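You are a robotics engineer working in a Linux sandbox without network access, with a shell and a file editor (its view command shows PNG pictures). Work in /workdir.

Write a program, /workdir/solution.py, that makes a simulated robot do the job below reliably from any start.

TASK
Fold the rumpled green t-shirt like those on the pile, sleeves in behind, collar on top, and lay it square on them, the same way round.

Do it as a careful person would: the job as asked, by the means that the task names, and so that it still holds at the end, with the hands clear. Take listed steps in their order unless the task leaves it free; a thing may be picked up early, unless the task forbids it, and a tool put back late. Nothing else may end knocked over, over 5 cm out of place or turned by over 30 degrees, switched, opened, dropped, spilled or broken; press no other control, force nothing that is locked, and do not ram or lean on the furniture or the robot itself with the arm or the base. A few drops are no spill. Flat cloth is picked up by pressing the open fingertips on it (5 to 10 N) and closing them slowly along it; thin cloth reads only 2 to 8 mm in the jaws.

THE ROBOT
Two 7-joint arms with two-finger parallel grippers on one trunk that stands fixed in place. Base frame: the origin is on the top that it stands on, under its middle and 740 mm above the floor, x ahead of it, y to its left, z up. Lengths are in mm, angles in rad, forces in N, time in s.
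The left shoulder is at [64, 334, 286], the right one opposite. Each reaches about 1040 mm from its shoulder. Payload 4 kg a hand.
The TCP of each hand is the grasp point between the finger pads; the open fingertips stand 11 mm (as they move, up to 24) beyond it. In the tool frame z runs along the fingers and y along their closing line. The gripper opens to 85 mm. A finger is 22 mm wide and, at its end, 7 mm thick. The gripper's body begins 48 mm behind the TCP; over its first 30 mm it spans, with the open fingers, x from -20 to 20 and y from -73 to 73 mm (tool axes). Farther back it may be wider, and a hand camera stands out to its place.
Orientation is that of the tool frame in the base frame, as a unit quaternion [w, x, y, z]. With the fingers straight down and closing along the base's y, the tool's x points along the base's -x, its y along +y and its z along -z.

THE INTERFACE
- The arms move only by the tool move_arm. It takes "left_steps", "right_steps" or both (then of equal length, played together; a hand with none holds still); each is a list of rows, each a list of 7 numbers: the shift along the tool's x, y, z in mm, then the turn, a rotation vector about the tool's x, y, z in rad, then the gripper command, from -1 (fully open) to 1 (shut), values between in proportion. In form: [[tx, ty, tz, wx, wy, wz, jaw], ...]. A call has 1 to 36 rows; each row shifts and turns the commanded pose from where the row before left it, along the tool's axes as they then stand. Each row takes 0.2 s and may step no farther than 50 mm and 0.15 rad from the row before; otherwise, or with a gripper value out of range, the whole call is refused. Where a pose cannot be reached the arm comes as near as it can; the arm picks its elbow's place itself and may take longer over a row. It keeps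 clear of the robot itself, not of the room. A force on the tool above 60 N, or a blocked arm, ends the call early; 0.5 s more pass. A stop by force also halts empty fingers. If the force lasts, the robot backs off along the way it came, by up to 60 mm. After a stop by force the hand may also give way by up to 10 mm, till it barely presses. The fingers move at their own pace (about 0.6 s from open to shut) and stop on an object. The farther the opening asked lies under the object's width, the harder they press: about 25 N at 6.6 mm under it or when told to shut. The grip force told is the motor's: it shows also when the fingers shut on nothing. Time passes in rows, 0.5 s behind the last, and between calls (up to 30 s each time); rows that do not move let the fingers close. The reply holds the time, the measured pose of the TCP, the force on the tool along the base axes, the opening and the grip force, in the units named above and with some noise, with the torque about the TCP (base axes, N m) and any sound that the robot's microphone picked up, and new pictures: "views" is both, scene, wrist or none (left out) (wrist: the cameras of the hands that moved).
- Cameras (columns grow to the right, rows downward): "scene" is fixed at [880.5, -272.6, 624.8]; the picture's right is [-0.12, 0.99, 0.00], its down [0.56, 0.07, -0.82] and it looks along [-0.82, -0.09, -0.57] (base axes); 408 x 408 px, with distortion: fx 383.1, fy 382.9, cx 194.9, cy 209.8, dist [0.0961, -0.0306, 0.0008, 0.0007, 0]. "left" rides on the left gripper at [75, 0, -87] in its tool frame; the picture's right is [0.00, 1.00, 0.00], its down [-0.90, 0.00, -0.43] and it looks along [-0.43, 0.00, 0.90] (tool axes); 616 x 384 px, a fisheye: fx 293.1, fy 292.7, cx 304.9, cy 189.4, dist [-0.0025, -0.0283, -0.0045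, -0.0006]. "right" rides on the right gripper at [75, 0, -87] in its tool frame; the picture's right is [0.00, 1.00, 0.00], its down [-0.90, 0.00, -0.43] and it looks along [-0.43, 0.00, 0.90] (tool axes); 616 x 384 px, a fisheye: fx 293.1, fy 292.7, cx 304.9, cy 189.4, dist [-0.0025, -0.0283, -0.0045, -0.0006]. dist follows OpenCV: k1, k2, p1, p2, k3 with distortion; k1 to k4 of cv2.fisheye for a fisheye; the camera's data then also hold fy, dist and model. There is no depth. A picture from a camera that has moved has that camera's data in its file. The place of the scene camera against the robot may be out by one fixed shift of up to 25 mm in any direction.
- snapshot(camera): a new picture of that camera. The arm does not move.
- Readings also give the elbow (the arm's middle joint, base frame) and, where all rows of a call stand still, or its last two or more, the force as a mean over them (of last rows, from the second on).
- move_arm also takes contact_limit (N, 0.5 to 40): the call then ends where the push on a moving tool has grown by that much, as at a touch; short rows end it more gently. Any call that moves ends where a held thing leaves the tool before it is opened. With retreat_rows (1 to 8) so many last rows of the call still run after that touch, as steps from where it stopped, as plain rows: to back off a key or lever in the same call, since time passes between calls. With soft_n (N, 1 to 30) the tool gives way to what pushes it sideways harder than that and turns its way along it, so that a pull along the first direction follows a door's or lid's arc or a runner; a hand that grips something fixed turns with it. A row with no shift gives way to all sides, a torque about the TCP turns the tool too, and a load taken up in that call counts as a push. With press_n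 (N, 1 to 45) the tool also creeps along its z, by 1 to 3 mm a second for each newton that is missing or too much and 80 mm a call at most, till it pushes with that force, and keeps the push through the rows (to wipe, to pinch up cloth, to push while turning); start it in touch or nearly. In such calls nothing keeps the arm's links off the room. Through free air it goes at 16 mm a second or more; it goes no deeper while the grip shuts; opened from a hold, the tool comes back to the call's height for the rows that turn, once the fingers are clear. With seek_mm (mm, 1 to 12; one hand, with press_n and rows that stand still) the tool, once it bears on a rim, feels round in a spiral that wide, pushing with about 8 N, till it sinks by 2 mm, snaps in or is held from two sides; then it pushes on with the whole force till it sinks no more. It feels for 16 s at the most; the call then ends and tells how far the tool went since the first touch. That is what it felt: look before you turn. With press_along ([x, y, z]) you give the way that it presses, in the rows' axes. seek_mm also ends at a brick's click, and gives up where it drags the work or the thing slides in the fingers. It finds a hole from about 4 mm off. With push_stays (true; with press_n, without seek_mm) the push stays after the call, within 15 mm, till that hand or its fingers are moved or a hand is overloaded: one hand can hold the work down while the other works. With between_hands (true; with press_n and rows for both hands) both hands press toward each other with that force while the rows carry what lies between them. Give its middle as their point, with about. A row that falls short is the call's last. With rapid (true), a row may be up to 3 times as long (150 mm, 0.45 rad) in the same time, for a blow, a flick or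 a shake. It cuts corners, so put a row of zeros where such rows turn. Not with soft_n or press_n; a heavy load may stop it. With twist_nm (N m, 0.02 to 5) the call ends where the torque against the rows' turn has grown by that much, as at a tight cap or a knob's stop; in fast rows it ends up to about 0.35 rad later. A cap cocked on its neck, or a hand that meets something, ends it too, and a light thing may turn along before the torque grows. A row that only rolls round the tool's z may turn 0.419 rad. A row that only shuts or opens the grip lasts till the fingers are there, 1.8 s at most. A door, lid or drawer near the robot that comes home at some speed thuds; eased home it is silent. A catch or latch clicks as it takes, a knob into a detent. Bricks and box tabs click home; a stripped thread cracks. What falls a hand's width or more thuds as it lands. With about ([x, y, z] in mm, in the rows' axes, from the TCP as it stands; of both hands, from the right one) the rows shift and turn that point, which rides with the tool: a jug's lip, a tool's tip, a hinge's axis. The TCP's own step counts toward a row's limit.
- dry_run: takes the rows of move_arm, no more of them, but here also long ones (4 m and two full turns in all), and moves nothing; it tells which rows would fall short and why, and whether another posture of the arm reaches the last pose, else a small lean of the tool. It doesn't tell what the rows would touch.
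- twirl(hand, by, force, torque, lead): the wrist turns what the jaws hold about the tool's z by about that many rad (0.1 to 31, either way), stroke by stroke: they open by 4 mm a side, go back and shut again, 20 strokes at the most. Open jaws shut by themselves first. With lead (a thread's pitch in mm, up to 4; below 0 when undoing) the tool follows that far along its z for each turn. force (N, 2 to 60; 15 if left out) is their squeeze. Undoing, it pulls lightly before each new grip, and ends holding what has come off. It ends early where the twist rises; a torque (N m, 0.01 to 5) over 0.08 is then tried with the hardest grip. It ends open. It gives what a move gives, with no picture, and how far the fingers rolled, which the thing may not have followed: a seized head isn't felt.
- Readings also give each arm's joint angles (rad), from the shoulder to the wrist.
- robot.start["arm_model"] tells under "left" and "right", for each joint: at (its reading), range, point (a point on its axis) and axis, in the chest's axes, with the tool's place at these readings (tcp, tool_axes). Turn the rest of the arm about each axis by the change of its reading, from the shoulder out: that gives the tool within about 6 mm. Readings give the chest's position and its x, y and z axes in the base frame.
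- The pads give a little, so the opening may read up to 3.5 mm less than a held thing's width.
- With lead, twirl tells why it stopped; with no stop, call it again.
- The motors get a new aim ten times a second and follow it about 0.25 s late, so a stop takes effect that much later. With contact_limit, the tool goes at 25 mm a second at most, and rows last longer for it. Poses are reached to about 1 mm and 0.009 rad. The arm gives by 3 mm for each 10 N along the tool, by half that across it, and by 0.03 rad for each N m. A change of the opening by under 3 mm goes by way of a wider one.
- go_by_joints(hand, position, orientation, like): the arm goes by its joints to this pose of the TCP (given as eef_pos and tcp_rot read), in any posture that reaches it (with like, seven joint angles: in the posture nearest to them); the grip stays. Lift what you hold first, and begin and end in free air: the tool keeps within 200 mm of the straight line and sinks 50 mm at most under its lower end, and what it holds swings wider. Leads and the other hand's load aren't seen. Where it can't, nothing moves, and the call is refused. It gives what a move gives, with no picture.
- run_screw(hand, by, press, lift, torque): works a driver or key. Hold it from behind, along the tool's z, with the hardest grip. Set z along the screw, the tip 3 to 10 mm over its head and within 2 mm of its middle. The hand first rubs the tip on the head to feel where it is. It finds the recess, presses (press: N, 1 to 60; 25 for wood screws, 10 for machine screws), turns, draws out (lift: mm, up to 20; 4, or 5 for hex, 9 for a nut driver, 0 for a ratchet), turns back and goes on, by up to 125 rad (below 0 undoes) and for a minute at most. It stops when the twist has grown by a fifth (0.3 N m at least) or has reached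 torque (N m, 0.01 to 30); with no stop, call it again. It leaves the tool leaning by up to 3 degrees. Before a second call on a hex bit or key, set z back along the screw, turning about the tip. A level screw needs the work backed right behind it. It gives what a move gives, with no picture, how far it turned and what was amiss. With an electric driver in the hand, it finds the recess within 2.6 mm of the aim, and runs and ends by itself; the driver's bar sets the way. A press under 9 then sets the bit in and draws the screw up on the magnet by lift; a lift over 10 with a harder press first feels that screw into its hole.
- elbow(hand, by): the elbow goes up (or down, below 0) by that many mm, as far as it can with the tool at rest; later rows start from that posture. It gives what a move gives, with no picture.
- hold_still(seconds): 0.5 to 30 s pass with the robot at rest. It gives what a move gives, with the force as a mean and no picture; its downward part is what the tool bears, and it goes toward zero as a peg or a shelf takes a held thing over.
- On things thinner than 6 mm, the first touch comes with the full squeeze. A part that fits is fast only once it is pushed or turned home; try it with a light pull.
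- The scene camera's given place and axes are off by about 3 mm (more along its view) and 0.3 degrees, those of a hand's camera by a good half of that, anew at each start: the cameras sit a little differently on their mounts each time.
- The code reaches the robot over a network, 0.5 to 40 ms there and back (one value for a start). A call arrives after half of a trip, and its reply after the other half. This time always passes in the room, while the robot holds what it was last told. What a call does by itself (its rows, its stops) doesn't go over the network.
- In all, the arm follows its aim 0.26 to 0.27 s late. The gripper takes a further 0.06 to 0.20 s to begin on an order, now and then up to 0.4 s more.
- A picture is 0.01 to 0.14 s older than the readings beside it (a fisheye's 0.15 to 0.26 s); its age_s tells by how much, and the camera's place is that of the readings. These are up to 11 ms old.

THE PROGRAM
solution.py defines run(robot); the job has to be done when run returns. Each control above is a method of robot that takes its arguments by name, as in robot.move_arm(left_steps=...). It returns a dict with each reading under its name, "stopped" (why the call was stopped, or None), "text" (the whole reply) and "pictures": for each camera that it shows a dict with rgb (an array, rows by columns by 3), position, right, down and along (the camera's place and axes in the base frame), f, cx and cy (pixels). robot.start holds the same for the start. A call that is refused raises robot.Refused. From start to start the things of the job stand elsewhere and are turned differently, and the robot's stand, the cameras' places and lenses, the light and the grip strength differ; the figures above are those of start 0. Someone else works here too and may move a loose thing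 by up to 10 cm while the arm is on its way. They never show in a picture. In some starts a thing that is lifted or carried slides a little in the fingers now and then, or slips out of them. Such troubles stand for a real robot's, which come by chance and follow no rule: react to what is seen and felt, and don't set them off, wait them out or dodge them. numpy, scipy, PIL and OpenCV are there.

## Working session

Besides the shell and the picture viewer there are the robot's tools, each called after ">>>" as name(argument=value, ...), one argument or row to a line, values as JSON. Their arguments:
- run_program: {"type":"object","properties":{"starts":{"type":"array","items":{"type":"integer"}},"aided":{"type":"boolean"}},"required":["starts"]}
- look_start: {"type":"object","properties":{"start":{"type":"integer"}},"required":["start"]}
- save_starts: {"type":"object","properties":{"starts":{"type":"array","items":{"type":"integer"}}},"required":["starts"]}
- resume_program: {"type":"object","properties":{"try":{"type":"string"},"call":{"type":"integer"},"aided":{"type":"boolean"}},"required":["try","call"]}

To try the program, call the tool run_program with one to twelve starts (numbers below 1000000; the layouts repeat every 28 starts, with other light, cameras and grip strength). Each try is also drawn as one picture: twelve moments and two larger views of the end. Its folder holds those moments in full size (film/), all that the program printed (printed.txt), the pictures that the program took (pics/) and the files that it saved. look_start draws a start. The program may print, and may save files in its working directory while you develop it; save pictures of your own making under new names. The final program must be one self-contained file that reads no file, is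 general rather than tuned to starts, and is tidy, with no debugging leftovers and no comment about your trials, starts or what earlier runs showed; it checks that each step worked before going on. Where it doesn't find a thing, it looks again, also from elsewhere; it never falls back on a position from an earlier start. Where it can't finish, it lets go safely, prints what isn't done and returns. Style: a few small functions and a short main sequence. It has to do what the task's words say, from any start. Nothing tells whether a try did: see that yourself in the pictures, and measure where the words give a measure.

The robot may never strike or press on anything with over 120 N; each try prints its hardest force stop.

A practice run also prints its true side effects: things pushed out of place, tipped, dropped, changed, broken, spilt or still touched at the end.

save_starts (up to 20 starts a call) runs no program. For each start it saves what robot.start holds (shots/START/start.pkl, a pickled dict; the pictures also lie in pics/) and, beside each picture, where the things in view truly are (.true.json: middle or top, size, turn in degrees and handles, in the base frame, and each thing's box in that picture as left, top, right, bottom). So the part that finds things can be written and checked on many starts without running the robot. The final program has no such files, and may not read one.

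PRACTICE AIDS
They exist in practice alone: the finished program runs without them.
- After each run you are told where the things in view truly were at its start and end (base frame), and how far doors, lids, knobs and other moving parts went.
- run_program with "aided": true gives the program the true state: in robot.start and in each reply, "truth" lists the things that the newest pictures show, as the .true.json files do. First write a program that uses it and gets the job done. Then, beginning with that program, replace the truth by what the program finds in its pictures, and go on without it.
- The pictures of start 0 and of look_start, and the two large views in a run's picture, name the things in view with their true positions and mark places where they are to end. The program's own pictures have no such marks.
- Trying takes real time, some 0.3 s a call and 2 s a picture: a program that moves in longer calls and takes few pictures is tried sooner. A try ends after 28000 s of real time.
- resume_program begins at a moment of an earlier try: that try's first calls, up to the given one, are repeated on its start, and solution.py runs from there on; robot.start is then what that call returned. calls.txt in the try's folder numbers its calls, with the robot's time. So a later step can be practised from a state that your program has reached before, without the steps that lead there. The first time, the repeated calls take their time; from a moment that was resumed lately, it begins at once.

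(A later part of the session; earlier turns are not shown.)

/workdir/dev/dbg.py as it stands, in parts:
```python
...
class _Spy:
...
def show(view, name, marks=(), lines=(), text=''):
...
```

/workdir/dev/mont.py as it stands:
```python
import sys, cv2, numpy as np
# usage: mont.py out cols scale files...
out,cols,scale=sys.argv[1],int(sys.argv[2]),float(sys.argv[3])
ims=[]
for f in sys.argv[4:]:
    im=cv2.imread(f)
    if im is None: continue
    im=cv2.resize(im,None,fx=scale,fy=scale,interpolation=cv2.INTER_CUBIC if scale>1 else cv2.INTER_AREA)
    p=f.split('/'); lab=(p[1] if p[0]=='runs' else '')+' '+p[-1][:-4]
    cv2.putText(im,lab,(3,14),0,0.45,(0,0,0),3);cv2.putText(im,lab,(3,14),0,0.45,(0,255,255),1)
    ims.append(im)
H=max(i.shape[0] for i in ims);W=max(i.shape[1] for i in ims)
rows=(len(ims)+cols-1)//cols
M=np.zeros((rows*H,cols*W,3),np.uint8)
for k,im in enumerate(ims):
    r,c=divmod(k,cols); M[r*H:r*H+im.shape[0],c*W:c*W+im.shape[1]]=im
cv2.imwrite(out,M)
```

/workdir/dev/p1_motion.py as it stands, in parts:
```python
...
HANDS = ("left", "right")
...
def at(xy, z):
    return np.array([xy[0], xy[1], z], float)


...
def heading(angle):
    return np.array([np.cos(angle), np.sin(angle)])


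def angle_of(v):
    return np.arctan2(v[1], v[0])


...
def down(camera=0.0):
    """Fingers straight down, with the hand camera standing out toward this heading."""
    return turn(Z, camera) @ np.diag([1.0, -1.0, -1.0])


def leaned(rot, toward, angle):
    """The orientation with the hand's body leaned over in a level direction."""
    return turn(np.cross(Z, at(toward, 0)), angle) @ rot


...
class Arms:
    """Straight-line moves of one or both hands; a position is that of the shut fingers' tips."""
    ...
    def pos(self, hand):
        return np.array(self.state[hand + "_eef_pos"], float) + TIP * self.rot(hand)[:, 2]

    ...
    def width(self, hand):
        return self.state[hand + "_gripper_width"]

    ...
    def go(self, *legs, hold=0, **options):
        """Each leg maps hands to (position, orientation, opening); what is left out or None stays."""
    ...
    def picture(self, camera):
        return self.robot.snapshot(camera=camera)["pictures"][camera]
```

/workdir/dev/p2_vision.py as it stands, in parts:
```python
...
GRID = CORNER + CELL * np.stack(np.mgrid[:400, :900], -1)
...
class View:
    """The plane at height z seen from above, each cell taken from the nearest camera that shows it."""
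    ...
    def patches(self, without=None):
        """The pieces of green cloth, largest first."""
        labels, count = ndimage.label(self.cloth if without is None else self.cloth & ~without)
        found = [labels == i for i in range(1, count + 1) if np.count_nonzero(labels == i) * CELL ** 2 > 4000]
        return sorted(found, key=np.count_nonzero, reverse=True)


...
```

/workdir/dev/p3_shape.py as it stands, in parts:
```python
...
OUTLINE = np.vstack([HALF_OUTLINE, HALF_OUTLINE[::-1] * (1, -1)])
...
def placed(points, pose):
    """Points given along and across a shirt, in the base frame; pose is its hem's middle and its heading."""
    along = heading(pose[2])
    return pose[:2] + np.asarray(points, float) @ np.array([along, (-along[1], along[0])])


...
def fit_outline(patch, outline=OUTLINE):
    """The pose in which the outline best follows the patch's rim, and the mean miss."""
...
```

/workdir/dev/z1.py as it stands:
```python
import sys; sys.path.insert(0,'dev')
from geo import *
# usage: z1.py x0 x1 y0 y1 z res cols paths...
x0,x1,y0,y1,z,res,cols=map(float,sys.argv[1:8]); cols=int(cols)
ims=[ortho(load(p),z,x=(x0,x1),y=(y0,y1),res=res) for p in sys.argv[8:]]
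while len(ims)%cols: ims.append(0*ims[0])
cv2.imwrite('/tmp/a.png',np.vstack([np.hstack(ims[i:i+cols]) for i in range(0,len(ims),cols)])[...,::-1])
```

View /tmp/a.png

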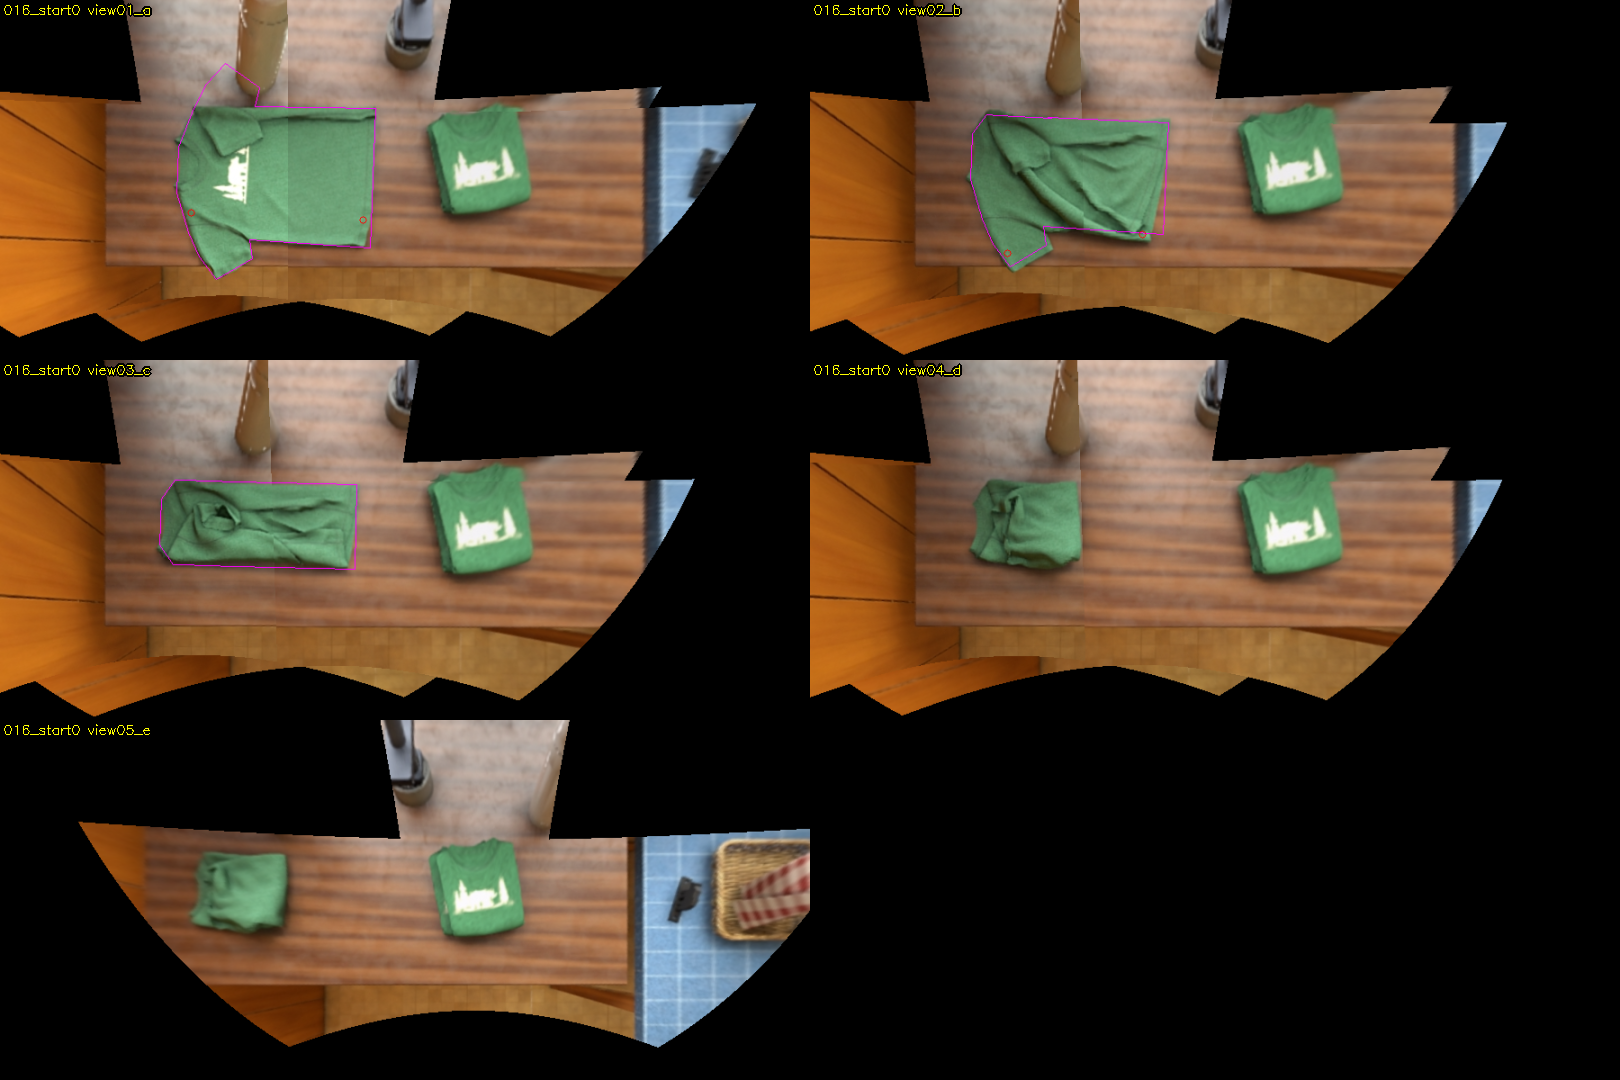

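View /tmp/b.png

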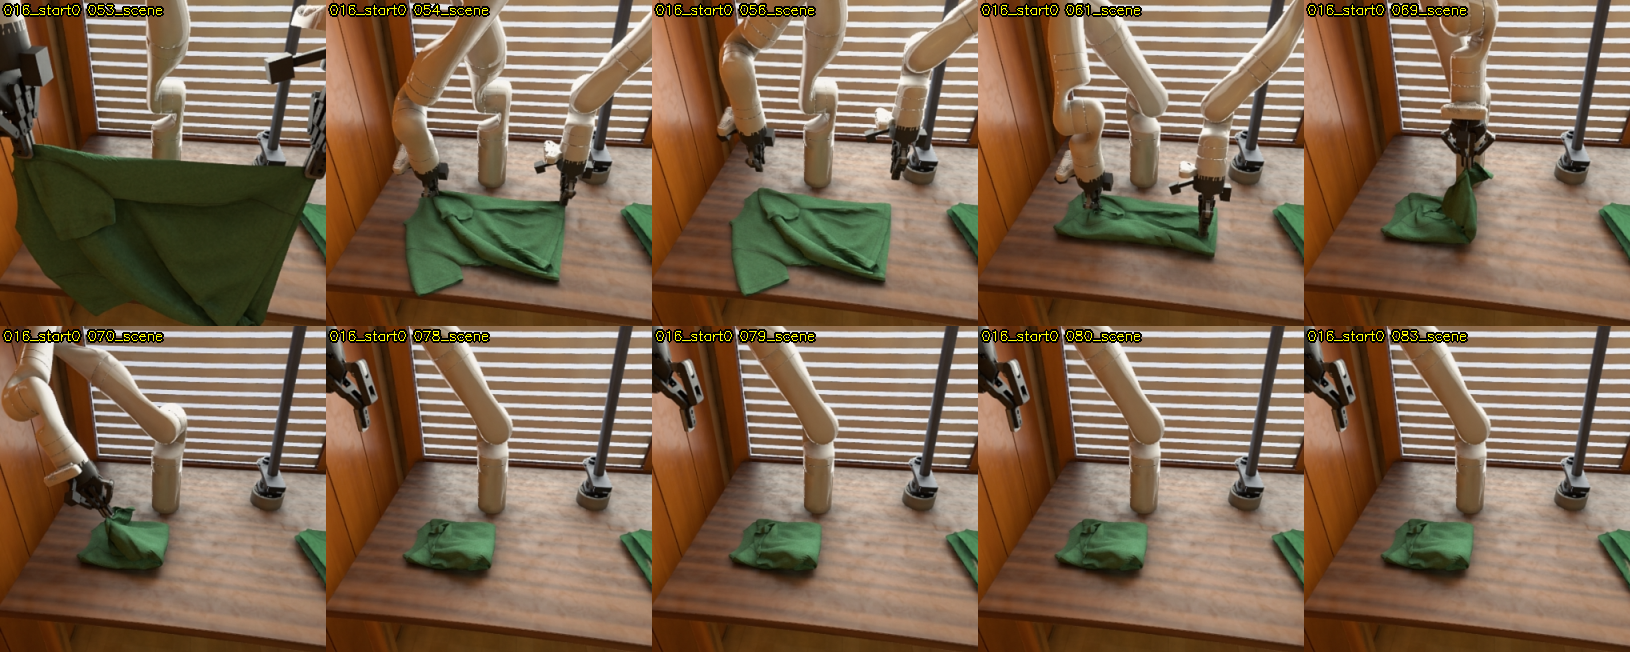

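```bash
cd /workdir
cat > dev/e9.py <<'E'
def quat(rot):
    return np.roll(Rotation.from_matrix(rot).as_quat(), 1).tolist()

def look(A, y):
    R = leaned(down(), X, 0.12)
    A.go({"left": ((430, y + 150, 400), R, 85), "right": ((440, y - 150, 400), R, 85)}, hold=1, views="wrist")
    return View([A.state["pictures"][h] for h in HANDS])

def pinch(A, spots, opening=40, z=6):
    A.go({h: (at(p, 60), R, opening) for h, (p, R) in spots.items()}, {h: (at(p, z),) for h, (p, d) in spots.items()})
    A.go({**{h: (None,) for h in spots}, "rows": 4}, {**{h: (None, None, 0) for h in spots}, "rows": 7}, hold=1, press_n=7, views="wrist")
    bad = {h: spots[h] for h in spots if A.width(h) < 1}
    if bad:
        print("missed", bad); A.go({h: (at(p, 30), None, opening) for h, (p, d) in bad.items()})
        if opening < 60: pinch(A, bad, opening + 14, z)

def local(points, pose):
    along = heading(pose[2])
    return (np.asarray(points, float) - pose[:2]) @ np.array([along, (-along[1], along[0])]).T

def ends(patch, pose, u):
    pts = local(GRID[patch], pose)
    v = pts[np.abs(pts[:, 1] - u) < 4, 0]
    return v.min(), v.max()

def shirt(v):
    return [p for p in v.patches() if GRID[p].mean(0)[1] < -50][0]

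def run(robot):
    A = Arms(_Spy(robot)); front = 487; W = 94; yc = -300
    v = View([A.picture(h) for h in HANDS]); p = shirt(v); pose, cost = fit_outline(p); print(pose, cost)
    pile = (np.array([257., 152.]), heading(np.radians(191)))
    A.state = A.robot.go_by_joints(hand="right", position=[450, -450, 350], orientation=quat(down()), like=[0.3, 0.3, 0, 1.4, 0, 1.4, 0.3])
    a, b = ends(p, pose, W)
    M = {"left": np.array([a + 11, W]), "right": np.array([b - 15, W])}
    P = {h: placed(M[h], pose) for h in HANDS}
    show(v, "a", lines=[placed(OUTLINE, pose)], marks=P.values())
    R = {"left": down(0), "right": down(-np.pi / 2)}
    pinch(A, {"left": (P["left"], leaned(R["left"], Y, 0.1)), "right": (P["right"], R["right"])})
    R["left"] = leaned(R["left"], Y, 0.4)
    span = M["right"][0] - M["left"][0] + 6
    Yh = {"left": yc + span / 2, "right": yc - span / 2}
    def both(x, z, lean=0):
        return {h: ((x, Yh[h], z), leaned(R[h], X, lean)) for h in HANDS}
    A.go({h: (A.pos(h) + (20, 0, 100),) for h in HANDS}, both(front - 20, 380), both(front + 40, 380), views="scene")
    A.go(both(front + 40, 200), both(330, 130), both(150, 130, 0.5), views="both")
    A.go({**both(270, 150, 0.4), "step": 30}, {**both(380, 100, 0.5), "step": 30}, views="scene")
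    A.go({**both(450, 14, 0.6), "step": 25}, views="scene")
    A.go({h: (None, None, 26) for h in HANDS}, hold=2)
    A.go(both(485, 30, 0.6), both(485, 110, 0.4))
    v = look(A, yc); p = shirt(v)
    out = OUTLINE.copy(); out[:, 1] = np.clip(out[:, 1], -W, W)
    pose, cost = fit_outline(p, out); print(pose, cost)
    if pose[2] > 0: pose = np.r_[placed([425, 0], pose), pose[2] - np.pi]
    pts = local(GRID[p], pose); vh = pts[:, 0].max() - 208; u = pts[np.abs(pts[:, 0] - vh) < 8, 1]; print(vh, u.min(), u.max())
    P = {"left": placed([vh, u.min() + 12], pose), "right": placed([vh, u.max() - 12], pose)}
    show(v, "b", lines=[placed(out, pose)], marks=P.values())
    mid = (P["left"] + P["right"]) / 2; half = np.linalg.norm(P["left"] - mid) + 2; a0 = pose[2] + np.pi
    def pair(xy, z, a, apart, twist=0.0):
        side = heading(a + np.pi / 2)
        return {h: (at(xy + s * half * side, z), leaned(leaned(down(a), s * heading(a), twist), s * side, apart)) for h, s in zip(HANDS, (1, -1))}
    G = pair(mid, 0, a0, 0.1, 0.2)
    pinch(A, {h: (P[h], G[h][1]) for h in HANDS}, 44, 9)
    A.go({**pair(mid, 120, a0, 0.2, 0.1), "step": 30}, views="scene")
    A.go({**pair(mid, 260, a0, 0.25, 0.1), "step": 30}, views="scene")
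    out = -pile[1]; a1 = angle_of(out)
    A.go(pair(mid + (30, 60), 290, a0 + (a1 - a0) / 3, 0.3), pair(mid + (30, 140), 300, a0 + 2 * (a1 - a0) / 3, 0.3), pair(np.array([360, -50]), 300, a1, 0.3), views="scene")
    def over(s, z): return {**pair(pile[0] + s * out, z, a1, 0.4), "step": 30}
    A.go(over(-80, 290), hold=2, views="both")
    A.go(over(-75, 235), over(10, 165), views="scene")
    A.go(over(95, 68), views="both")
    A.go({h: (None, None, 26) for h in HANDS}, hold=2)
    half += 30; l1 = over(95, 80); half += 40
    A.go(l1, over(120, 160))
    A.go({"left": ((400, 200, 400), down(), 85), "right": ((440, -200, 400), down(), 85)}, hold=1, views="both")
    show(View([A.state["pictures"]["left"]], 55), "e")
E
cat dev/p1_motion.py dev/p2_vision.py dev/p3_shape.py dev/dbg.py dev/e9.py > solution.py; python3 -c "import solution"
```

```text
(no output)
```

>>> resume_program(
  try="013_start0",
  call=27,
)

```text
start 0: the program ran to its end; ended at 167 s after 23 calls; force stops 0; side effects: none; picture: runs/017_start0/film.png
truly, at the start (base frame, mm): green t-shirt middle [309.0, -297.0, 26.0]; folded green t-shirt middle [257.0, 152.0, 31.0], turned 101.0 degrees; folded green t-shirt middle [246.0, 140.0, 10.0], turned 98.0 degrees
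truly, at the end (base frame, mm): green t-shirt middle [282.0, 156.0, 46.0]; folded green t-shirt middle [257.0, 152.0, 31.0], turned 101.0 degrees
[294.9 -71.6  -1.6] 5.872003552692823
[375.7 -84.2  -1.6] 10.24403858869381
229.91549290555133 -134.26802514866424 93.76775189858614
  ! 15 left hand out of reach, approached as far as the arm can: row 4 (row 4: the arm would meet the other arm; short by 28.0 mm and 0.035 rad)
  ! 16 left hand out of reach, approached as far as the arm can: row 1 (row 1: the arm would meet the other arm; short by 24.0 mm and 0.017 rad)
```

```bash
cd /workdir; d=$(ls -d runs/* | tail -1); cut -c1-250 $d/moves.txt; python3 dev/mont.py /tmp/a.png 2 0.9 $d/view0*.png;  python3 dev/mont.py /tmp/b.png 4 0.95 $d/pics/*scene.png
```

```text
3 go_by 0 rt2 t108.3  r [ 450 -450  350] w85.0 F[ 0.5 -0.3  0.2] q[-0.1  0.2  0.3  1.5 -0.1  1.5  0.4] e[ 156 -345  696]
4 move_ 13 rt5 t111.5  l [390 -85  34] w40.1 F[-0.5  0.7 -0.5] q[ 0.7  0.8 -0.2  1.6  0.1  0.6 -1. ] e[287 128 580] r [ 374 -475   31] w40.1 F[-0.9  0.3  0. ] q[-0.2  0.6  0.4  2.2 -0.5  0.4 -0.6] e[ 301 -380  630]
5 move_ 12 rt93 t120.5  l [391 -89  26] w3.3 F[-1.6 -2.7  7.3] q[ 0.8  0.8 -0.2  1.6  0.1  0.6 -1. ] e[289 126 575] r [ 374 -475   26] w4.7 F[-0.9  0.5  6.2] q[-0.2  0.6  0.3  2.2 -0.5  0.4 -0.6] e[ 300 -381  628]
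6 move_ 12 rt28 t123.5  l [530 -94 396] w3.3 F[ 0.5 -0.9 -0.4] q[ 0.5  0.7 -0.3  0.7 -0.1  1.5 -0.7] e[291 220 618] r [ 529 -492  401] w4.5 F[-0.3  1.4 -0.5] q[-0.   0.5  0.6  1.  -0.3  1.8 -1. ] e[ 259 -338  656]
7 move_ 13 rt34 t126.8  l [158 -96 150] w3.3 F[ 0.4 -1.  -0.1] q[ 0.5  0.6 -0.6  2.  -0.5  0.6 -0.7] e[271 229 636] r [ 159 -497  150] w4.5 F[0.3 1.9 0. ] q[-0.   0.4  0.8  2.3  0.1  1.  -0.9] e[ 216 -337  678]
8 move_ 10 rt23 t129.5  l [392 -96 118] w3.3 F[-0.4 -0.9 -0.6] q[ 0.3  0.9 -0.5  1.4 -0.3  1.1 -0.6] e[373 231 546] r [ 392 -497  122] w4.5 F[-0.3  1.3  0. ] q[ 0.   0.8  0.6  1.6 -0.2  1.3 -1. ] e[ 359 -330  585]
9 move_ 5 rt17 t131.2  l [463 -95  31] w3.3 F[ 0.4 -1.6  0.6] q[ 0.3  1.2 -0.4  1.  -0.3  1.2 -0.5] e[436 213 438] r [ 464 -495   34] w4.5 F[ 0.   1.1 -0.6] q[-0.   1.1  0.5  1.3 -0.2  1.4 -1. ] e[ 436 -347  472]
10 move_ 3 rt12 t132.8  l [462 -95  31] w25.9 F[-0.5  0.  -0.1] q[ 0.3  1.2 -0.4  1.  -0.3  1.2 -0.5] e[432 210 436] r [ 464 -495   33] w26.5 F[ 0.7  0.1 -0.3] q[-0.   1.1  0.5  1.3 -0.2  1.4 -1. ] e[ 436 -347  472]
11 move_ 3 rt7 t133.9  l [491 -92 129] w26.5 F[-1.2 -0.1 -0.1] q[ 0.3  1.  -0.4  1.1 -0.2  1.2 -0.6] e[389 223 525] r [ 494 -491  132] w26.5 F[-0.6  0.8  0.1] q[ 0.   0.9  0.6  1.3 -0.2  1.4 -1. ] e[ 379 -335  558]
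12 move_ 12 rt5 t136.9  l [ 432 -152  425] w84.8 F[ 0.8 -0.5  1.1] q[ 0.8  0.8 -0.2  0.4  0.1  1.9 -0.9] e[263 120 593] r [ 442 -454  423] w85.3 F[-0.3  0.7  0.8] q[-0.1  0.3  0.2  1.1 -0.   1.8  0.4] e[ 185 -354  690]
13 move_ 13 rt6 t141.0  l [ 248 -305   36] w43.9 F[-0.1 -0.8  0.6] q[ 1.4  1.   0.1  1.3 -0.1  0.7 -2.8] e[138  -7 526] r [ 462 -319   32] w43.4 F[ 0.2  0.5 -0.1] q[-0.2  0.7 -0.2  1.9 -0.1  0.7  1.8] e[ 328 -400  604]
14 move_ 12 rt92 t149.1  l [ 254 -308   28] w6.9 F[3.8 1.  7.1] q[ 1.4  1.   0.1  1.3 -0.1  0.7 -2.8] e[132 -10 518] r [ 459 -318   28] w7.3 F[-1.8 -0.3  8.1] q[-0.2  0.7 -0.2  1.9 -0.1  0.6  1.8] e[ 332 -402  600]
15 move_ 4 rt17 t150.5  l [ 246 -309  109] w2.8 F[ 1.7 -0.4  0.2] q[ 1.5  0.9  0.2  1.1 -0.1  1.  -2.8] e[105  -2 540] r [ 463 -317  140] w5.6 F[-2.7  0.4 -1.8] q[-0.1  0.6 -0.1  1.7 -0.   1.1  1.6] e[ 284 -362  641]
   ! left hand out of reach, approached as far as the arm can: row 4 (row 4: the arm would meet the other arm; short by 28.0 mm and 0.035 rad)
16 move_ 6 rt7 t151.3  l [ 246 -310  116] w2.8 F[ 3.4  0.1 -0.2] q[ 1.5  0.9  0.2  1.1 -0.1  1.  -2.8] e[105   0 543] r [ 464 -317  164] w5.6 F[-3.1  0.3 -0.9] q[-0.1  0.5 -0.1  1.7 -0.   1.2  1.6] e[ 274 -362  650]
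   ! left hand out of reach, approached as far as the arm can: row 1 (row 1: the arm would meet the other arm; short by 24.0 mm and 0.017 rad)
17 move_ 13 rt32 t154.8  l [341  56 324] w2.8 F[ 1.  -1.   0.9] q[ 0.6  0.  -0.   1.8 -0.2  1.1 -0.7] e[ 80 322 705] r [ 380 -160  324] w3.5 F[-0.2  1.6 -0.6] q[ 0.2  0.1 -0.   1.7 -0.3  1.3  0.1] e[ 104 -327  704]
18 move_ 11 rt23 t157.6  l [153 249 310] w2.8 F[ 0.1 -1.1 -0.3] q[ 0.4 -0.7  0.3  2.3 -0.2  1.3 -0.4] e[-177  444  612] r [202  27 309] w3.5 F[ 0.4  2.1 -1.1] q[ 0.6  0.  -0.4  1.9 -0.3  1.  -0.6] e[  61 -333  707]
19 move_ 6 rt19 t159.4  l [248 264 187] w2.8 F[ 0.1 -2.4  0.9] q[ 0.6 -0.   0.8  2.4 -0.4  0.9  0.3] e[ 55 344 705] r [289  44 187] w3.5 F[-0.9  1.2  0.3] q[ 0.5  0.3 -0.4  2.  -0.4  0.6 -0.3] e[ 180 -272  683]
20 move_ 5 rt23 t161.3  l [332 282  91] w2.8 F[ 0.1 -1.7  0.3] q[ 0.3  0.5  0.8  2.4 -1.   0.8  1.1] e[251 279 657] r [372  58  92] w3.5 F[0.2 1.5 0.8] q[ 0.5  0.6 -0.3  1.9 -0.3  0.5 -0.2] e[ 288 -225  622]
21 move_ 3 rt12 t162.8  l [332 282  91] w26.1 F[-0.4  0.  -1.2] q[ 0.3  0.5  0.8  2.4 -1.   0.8  1.1] e[251 279 657] r [371  57  92] w25.6 F[0.3 1.  0.7] q[ 0.5  0.6 -0.3  1.9 -0.3  0.5 -0.2] e[ 286 -226  626]
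22 move_ 6 rt9 t164.8  l [338 356 182] w26.1 F[ 0.1 -0.3 -0.1] q[ 0.2  0.2  0.9  2.2 -0.6  1.1  0.9] e[168 312 692] r [412  -5 181] w25.6 F[-0.1  0.7  0. ] q[ 0.3  0.5 -0.3  1.8 -0.3  0.8 -0.1] e[ 247 -284  659]
23 move_ 8 rt5 t167.2  l [400 203 422] w84.9 F[-0.3 -0.2  0.2] q[ 0.9  0.1  0.7  1.4 -0.1  1.7 -0.3] e[ 97 293 702] r [ 441 -200  423] w85.2 F[ 0.8  0.2 -0.3] q[ 0.2  0.2 -0.1  1.2  0.   1.7 -0.4] e[ 150 -315  698]
```

View /tmp/a.png

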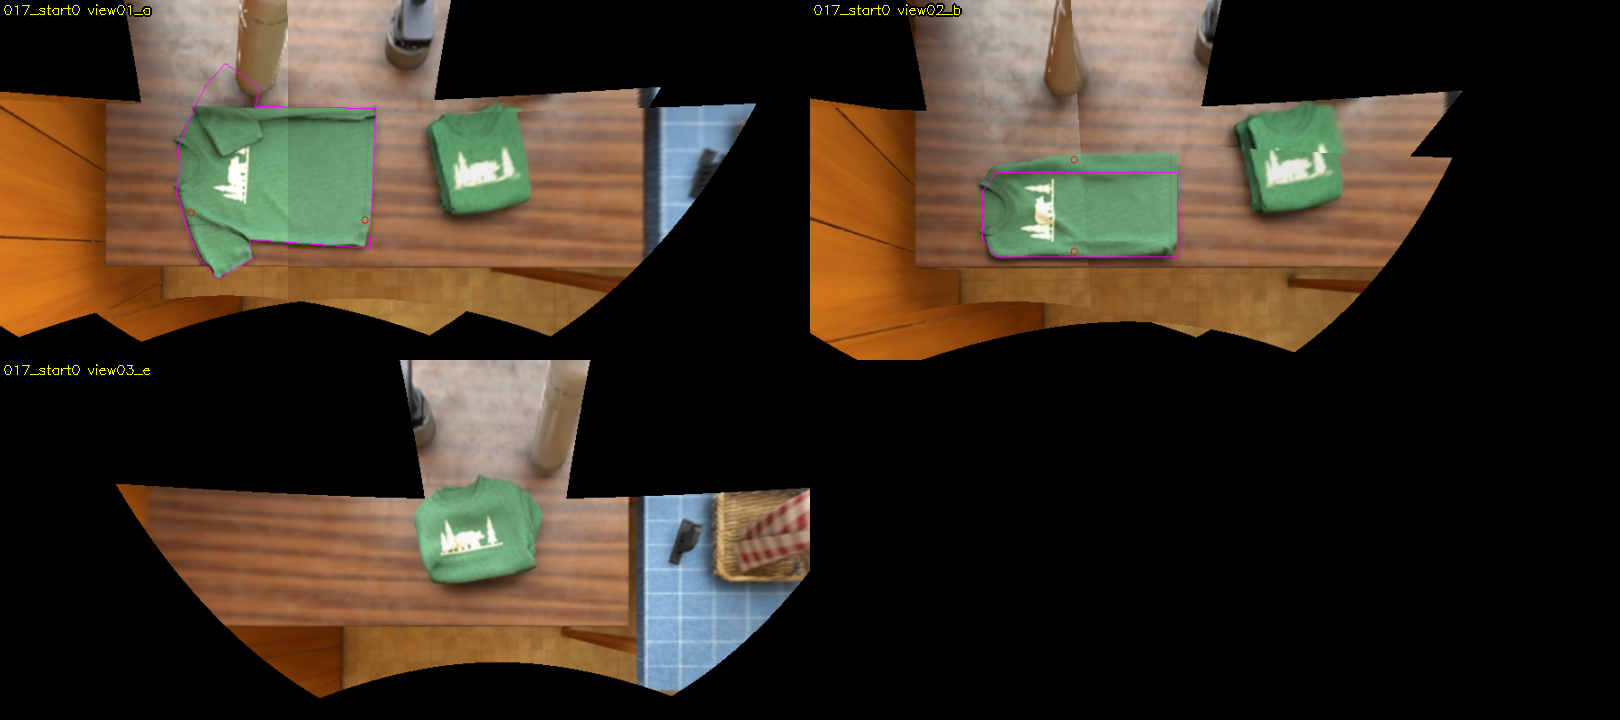

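View /tmp/b.png

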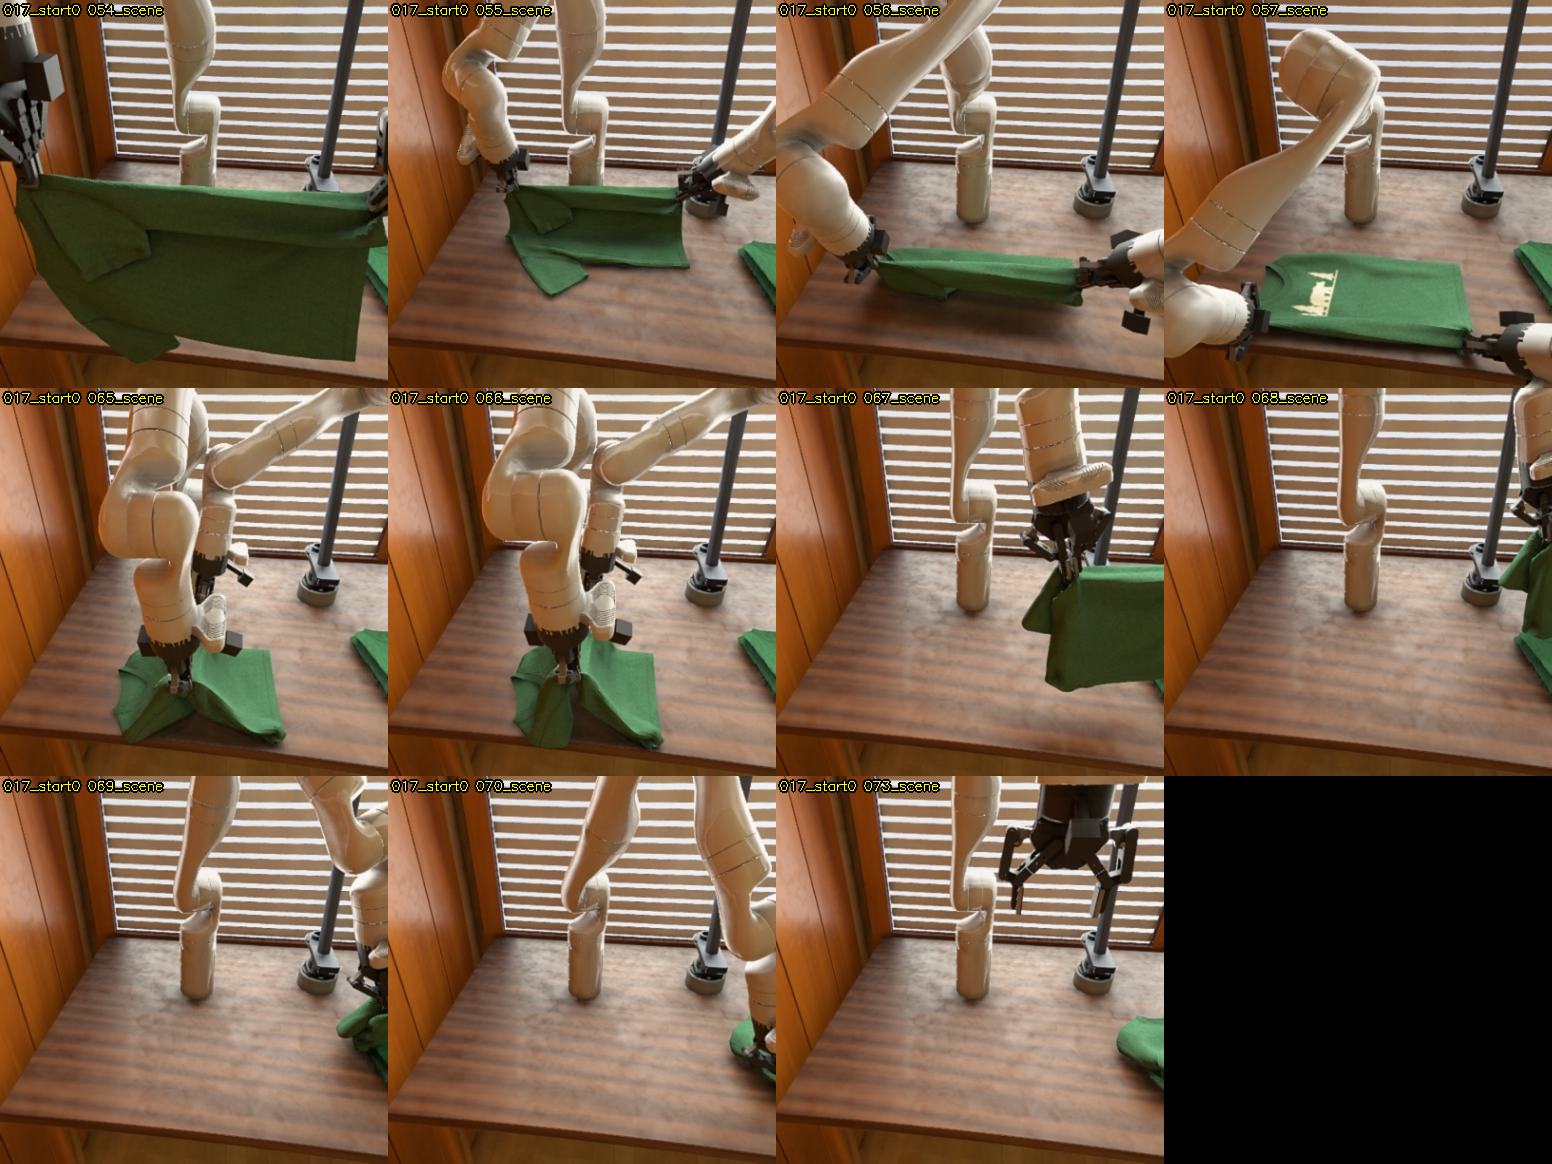

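```bash
cd /workdir; d=runs/017_start0/pics; ls $d | grep png | tr '\n' ' '; python3 dev/mont.py /tmp/b.png 3 0.85 $d/053_left.png $d/053_right.png $d/055_left.png $d/055_right.png $d/064_left.png $d/064_right.png $d/068_left.png $d/068_right.png $d/070_left.png $d/070_right.png $d/073_left.png $d/073_right.png
```

```text
046_left.png 046_right.png 047_left.png 048_right.png 052_left.png 052_right.png 054_scene.png 055_left.png 055_right.png 055_scene.png 056_scene.png 057_scene.png 060_left.png 060_right.png 063_left.png 063_right.png 065_scene.png 066_scene.png 067_scene.png 068_left.png 068_right.png 068_scene.png 069_scene.png 070_left.png 070_right.png 070_scene.png 073_left.png 073_right.png 073_scene.png [ WARN:0@0.022] global loadsave.cpp:275 findDecoder imread_('runs/017_start0/pics/053_left.png'): can't open/read file: check file path/integrity
[ WARN:0@0.022] global loadsave.cpp:275 findDecoder imread_('runs/017_start0/pics/053_right.png'): can't open/read file: check file path/integrity
[ WARN:0@0.064] global loadsave.cpp:275 findDecoder imread_('runs/017_start0/pics/064_left.png'): can't open/read file: check file path/integrity
[ WARN:0@0.065] global loadsave.cpp:275 findDecoder imread_('runs/017_start0/pics/064_right.png'): can't open/read file: check file path/integrity
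```

View /tmp/b.png

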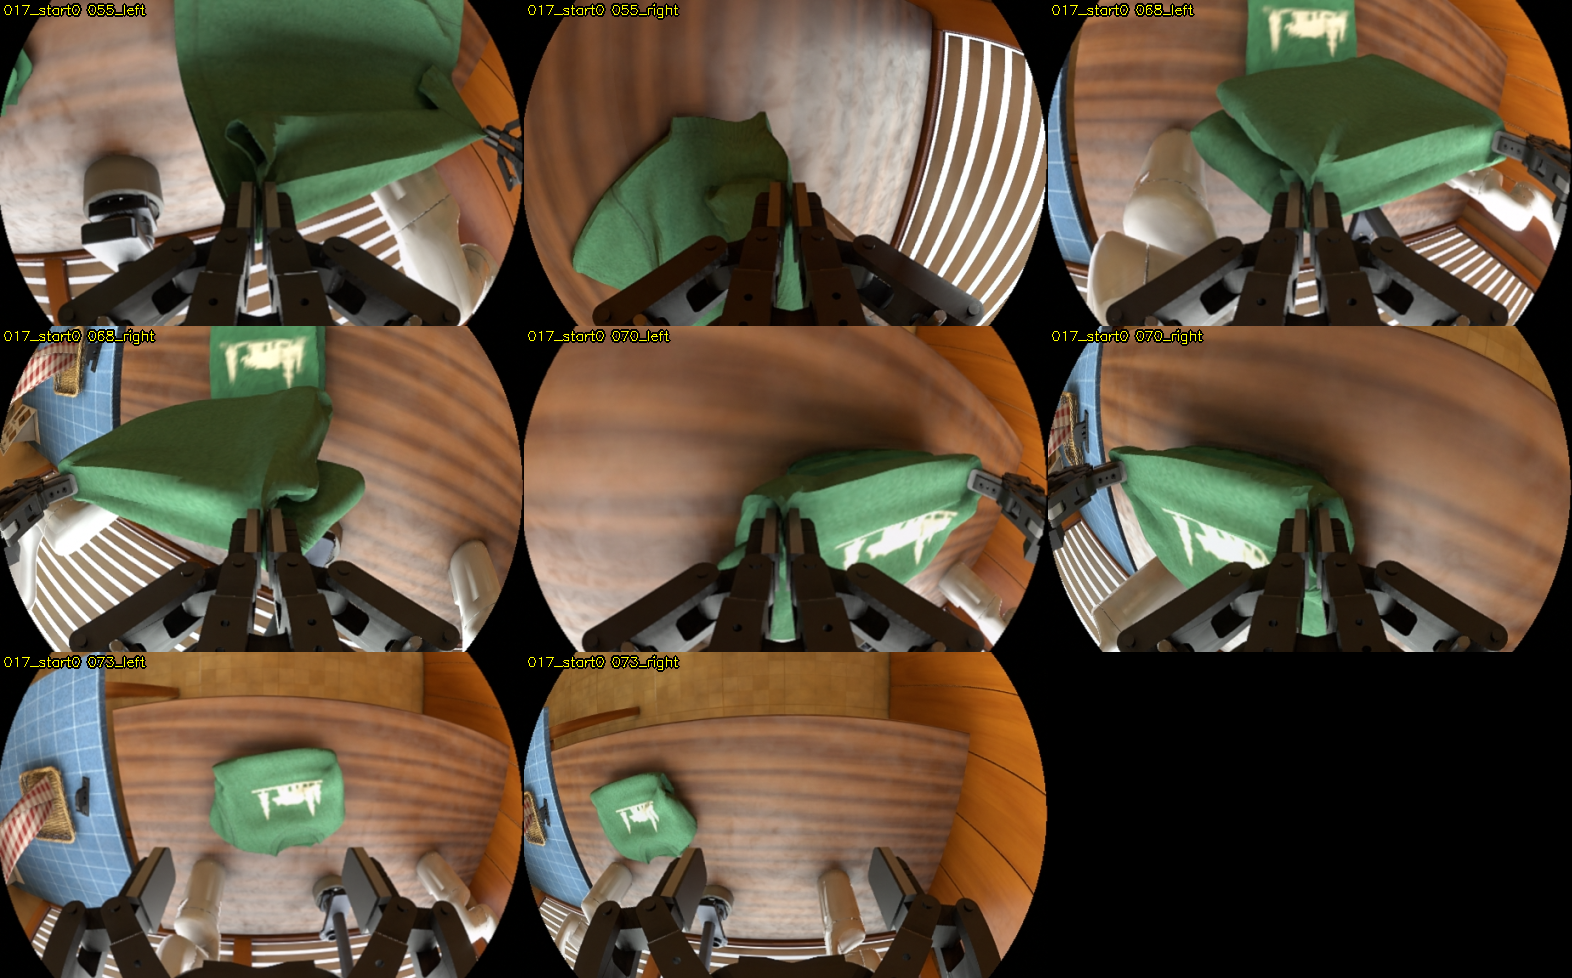

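```bash
cd /workdir; d=runs/017_start0/pics; python3 dev/z1.py 100 420 -20 330 58 0.6 2 $d/073_left $d/073_right; cp /tmp/a.png /tmp/b.png;  python3 dev/z1.py 180 520 -560 -50 6 0.7 2 $d/060_right $d/055_left
```

```text
(no output)
```

View /tmp/b.png

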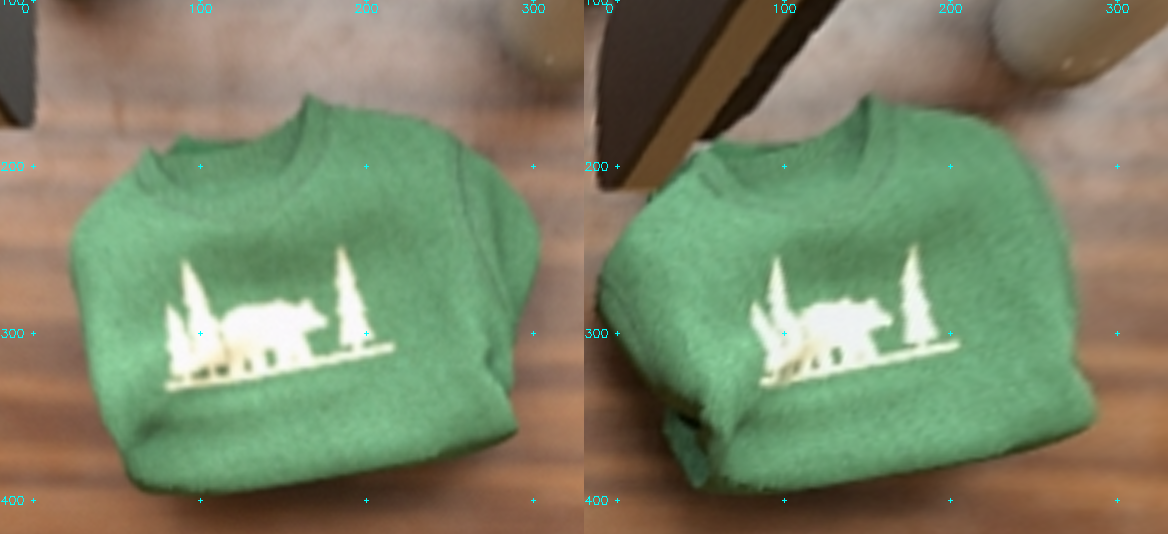

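View /tmp/a.png

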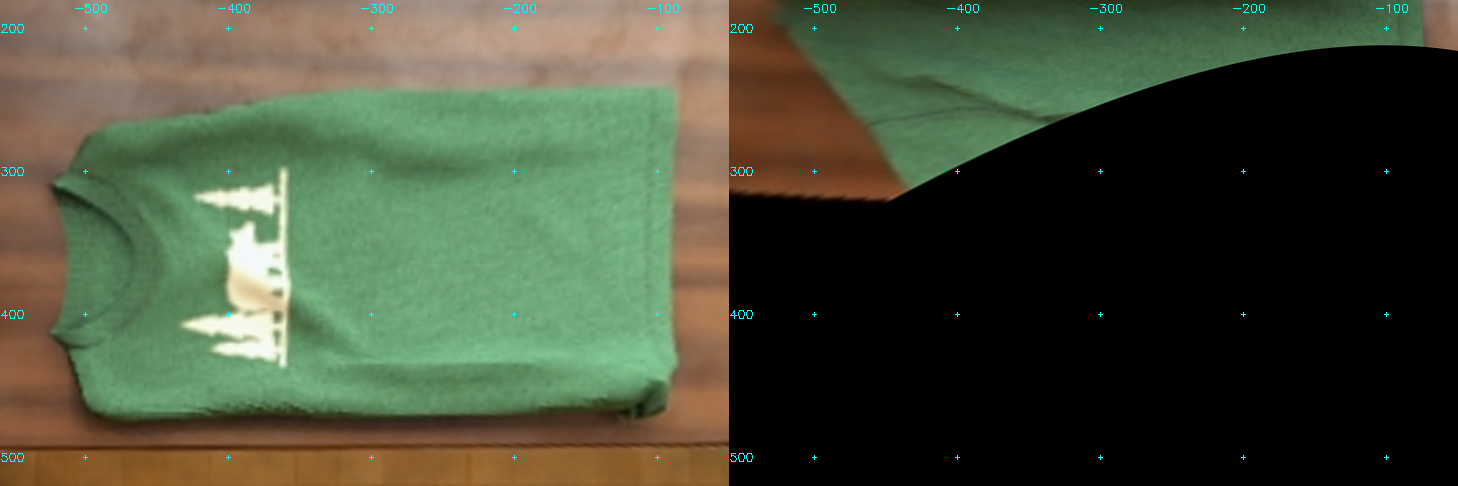

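```bash
cd /workdir; cat dev/t1.py; python3 dev/t1.py 2>&1 | tail -40
```

```text
import sys,glob,json,time; sys.path.insert(0,'dev')
from geo import load
exec(open('dev/p1_motion.py').read()+open('dev/p2_vision.py').read())
I=[]
for s in range(1,28):
    d=sorted(glob.glob(f'runs/00[789]_start{s}'))[-1]
    P=[load(sorted(glob.glob(f'{d}/pics/*_{h}.png'))[-1][:-4]) for h in HANDS]
    t=time.time(); v=View(P); v2=View(P,42)
    print(s,table_edges(v),[(np.round(a).tolist(),round(np.degrees(angle_of(b))-90),round(c),round(e),int((v2.print&p).sum()*4)) for p in v2.patches() for a,b,c,e in [packet_pose(p,v2.print)]], round(time.time()-t,2))
    im=v.rgb.copy(); im[v.cloth&~ndimage.binary_erosion(v.cloth)]=(255,0,255); im[v.print]=(255,0,0); I.append(im[20:330,100:800])
cv2.imwrite('dev/v.png',cv2.resize(np.vstack([np.hstack(I[i:i+4]) for i in range(0,24,4)]),None,fx=.7,fy=.7,interpolation=cv2.INTER_AREA)[...,::-1])
1 (np.float64(490.0), np.float64(-416.0)) [([310.0, 429.0], -260, 217, 188, 3620), ([327.0, -122.0], 0, 244, 174, 0)] 0.75
2 (np.float64(492.0), np.float64(-466.0)) [([327.0, 453.0], -259, 215, 187, 5192), ([299.0, -175.0], 25, 242, 174, 0)] 0.64
3 (np.float64(494.0), np.float64(-466.0)) [([307.0, 368.0], 65, 219, 181, 3284), ([292.0, -166.0], -3, 244, 176, 0)] 0.6
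4 (np.float64(390.0), np.float64(-420.0)) [([270.0, -94.0], 29, 246, 173, 0), ([140.0, 510.0], -69, 214, 174, 0)] 0.57
5 (np.float64(490.0), np.float64(-464.0)) [([286.0, 414.0], -260, 212, 185, 4300), ([293.0, -95.0], 59, 234, 198, 0)] 0.59
6 (np.float64(490.0), np.float64(-754.0)) [([222.0, 158.0], -260, 217, 180, 4348), ([275.0, -387.0], 9, 233, 176, 0)] 0.59
7 (np.float64(490.0), np.float64(-462.0)) [([315.0, 450.0], 82, 212, 182, 4704), ([311.0, -132.0], 36, 231, 172, 0)] 0.54
8 (np.float64(490.0), np.float64(-760.0)) [([226.0, 149.0], -265, 216, 180, 4684), ([296.0, -476.0], 0, 212, 196, 0)] 0.55
9 (np.float64(490.0), np.float64(-466.0)) [([288.0, 501.0], -251, 214, 192, 3512), ([375.0, -186.0], 15, 240, 172, 0)] 0.57
10 (np.float64(490.0), np.float64(-566.0)) [([292.0, 341.0], 66, 215, 180, 4312), ([332.0, -205.0], -7, 242, 175, 0)] 0.57
11 (np.float64(490.0), np.float64(-464.0)) [([334.0, 398.0], -264, 215, 184, 3768), ([306.0, -180.0], 41, 246, 176, 0)] 0.58
12 (np.float64(490.0), np.float64(-760.0)) [([283.0, 143.0], 63, 216, 186, 4472), ([299.0, -469.0], 87, 202, 198, 0)] 0.59
13 (np.float64(486.0), np.float64(-668.0)) [([260.0, 132.0], 86, 215, 203, 4460), ([284.0, -295.0], 0, 238, 176, 0)] 0.53
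14 (np.float64(490.0), np.float64(-470.0)) [([280.0, 446.0], -242, 216, 187, 4248), ([346.0, -165.0], 37, 243, 173, 0)] 0.52
15 (np.float64(490.0), np.float64(-414.0)) [([295.0, 402.0], -266, 214, 181, 3852), ([269.0, -139.0], 25, 242, 173, 0)] 0.65
16 (np.float64(486.0), np.float64(-760.0)) [([255.0, 128.0], -256, 214, 203, 3984), ([266.0, -465.0], 81, 206, 204, 0)] 0.66
17 (np.float64(488.0), np.float64(-764.0)) [([340.0, 76.0], 84, 216, 202, 4412), ([379.0, -401.0], 10, 237, 171, 0)] 0.65
18 (np.float64(490.0), np.float64(-466.0)) [([279.0, 445.0], 89, 215, 183, 3872), ([272.0, -114.0], -158, 247, 173, 60)] 0.6
19 (np.float64(488.0), np.float64(-464.0)) [([292.0, 473.0], -259, 215, 185, 4416), ([277.0, -107.0], 72, 225, 200, 0)] 0.58
20 (np.float64(486.0), np.float64(-764.0)) [([237.0, 117.0], 66, 223, 196, 5408), ([303.0, -375.0], 24, 236, 173, 0)] 0.6
21 (np.float64(486.0), np.float64(-418.0)) [([244.0, 542.0], 75, 203, 182, 4500), ([292.0, -134.0], 28, 241, 173, 0)] 0.44
22 (np.float64(488.0), np.float64(-468.0)) [([305.0, 362.0], 69, 215, 179, 4372), ([303.0, -127.0], 7, 242, 171, 0)] 0.57
23 (np.float64(486.0), np.float64(-466.0)) [([292.0, 416.0], 80, 214, 180, 4824), ([294.0, -96.0], 14, 245, 171, 0)] 0.58
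24 (np.float64(438.0), np.float64(-420.0)) [([237.0, 522.0], -242, 217, 190, 3900), ([279.0, -70.0], 0, 240, 174, 0)] 0.53
25 (np.float64(486.0), np.float64(-768.0)) [([327.0, -459.0], 8, 237, 173, 0), ([236.0, 87.0], 68, 226, 195, 4780)] 0.46
26 (np.float64(440.0), np.float64(-414.0)) [([295.0, -48.0], 34, 238, 173, 0), ([174.0, 536.0], 72, 211, 198, 0)] 0.4
27 (np.float64(490.0), np.float64(-466.0)) [([288.0, 416.0], -238, 216, 183, 4020), ([274.0, -115.0], 40, 248, 174, 0)] 0.4
```

```bash
cd /workdir
python3 - <<'E'
s=open('dev/e9.py').read()
s=s.replace("W = 94; yc","W = 72; yc")
s=s.replace("both(330, 130), both(150, 130, 0.5)","both(400, 130), both(270, 130, 0.2)")
s=s.replace('A.go({**both(270, 150, 0.4), "step": 30}, {**both(380, 100, 0.5), "step": 30}, views="scene")','A.go({**both(340, 135, 0.4), "step": 30}, {**both(410, 90, 0.5), "step": 30}, views="scene")')
s=s.replace('''    A.go({**pair(mid, 120, a0, 0.2, 0.1), "step": 30}, views="scene")
    A.go({**pair(mid, 260, a0, 0.25, 0.1), "step": 30}, views="scene")''','''    half -= 2
    A.go({**pair(mid + (15, 0), 120, a0, 0.15, 0.2), "step": 30}, views="scene")
    A.go({**pair(mid + (40, 20), 250, a0 - 0.2, 0.2, 0.2), "step": 30}, views="scene")''')
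s=s.replace("A.go(pair(mid + (30, 60), 290, a0 + (a1 - a0) / 3, 0.3), pair(mid + (30, 140), 300, a0 + 2 * (a1 - a0) / 3, 0.3), pair(np.array([360, -50]), 300, a1, 0.3), views=\"scene\")",
"A.go(pair(mid + (40, 60), 280, a0 + (a1 - a0) / 3, 0.3), pair(mid + (30, 110), 290, a0 + 2 * (a1 - a0) / 3, 0.3), views=\"scene\"); A.go(pair(np.array([360, -50]), 290, a1, 0.3))")
s=s.replace("over(95, 68)","over(84, 68)").replace("l1 = over(95, 80)","l1 = over(84, 80)")
s=s.replace('hold=1, press_n=7, views="wrist")','hold=1, press_n=7)')
s=s.replace('''{**{h: (None, None, 0) for h in spots}, "rows": 7}''','''{**{h: (None, None, 6) for h in spots}, "rows": 6}, {h: (None, None, 0) for h in spots}''')
open('dev/e10.py','w').write(s)
E
cat dev/p1_motion.py dev/p2_vision.py dev/p3_shape.py dev/dbg.py dev/e10.py > solution.py; python3 -c "import solution"
```

```text
(no output)
```

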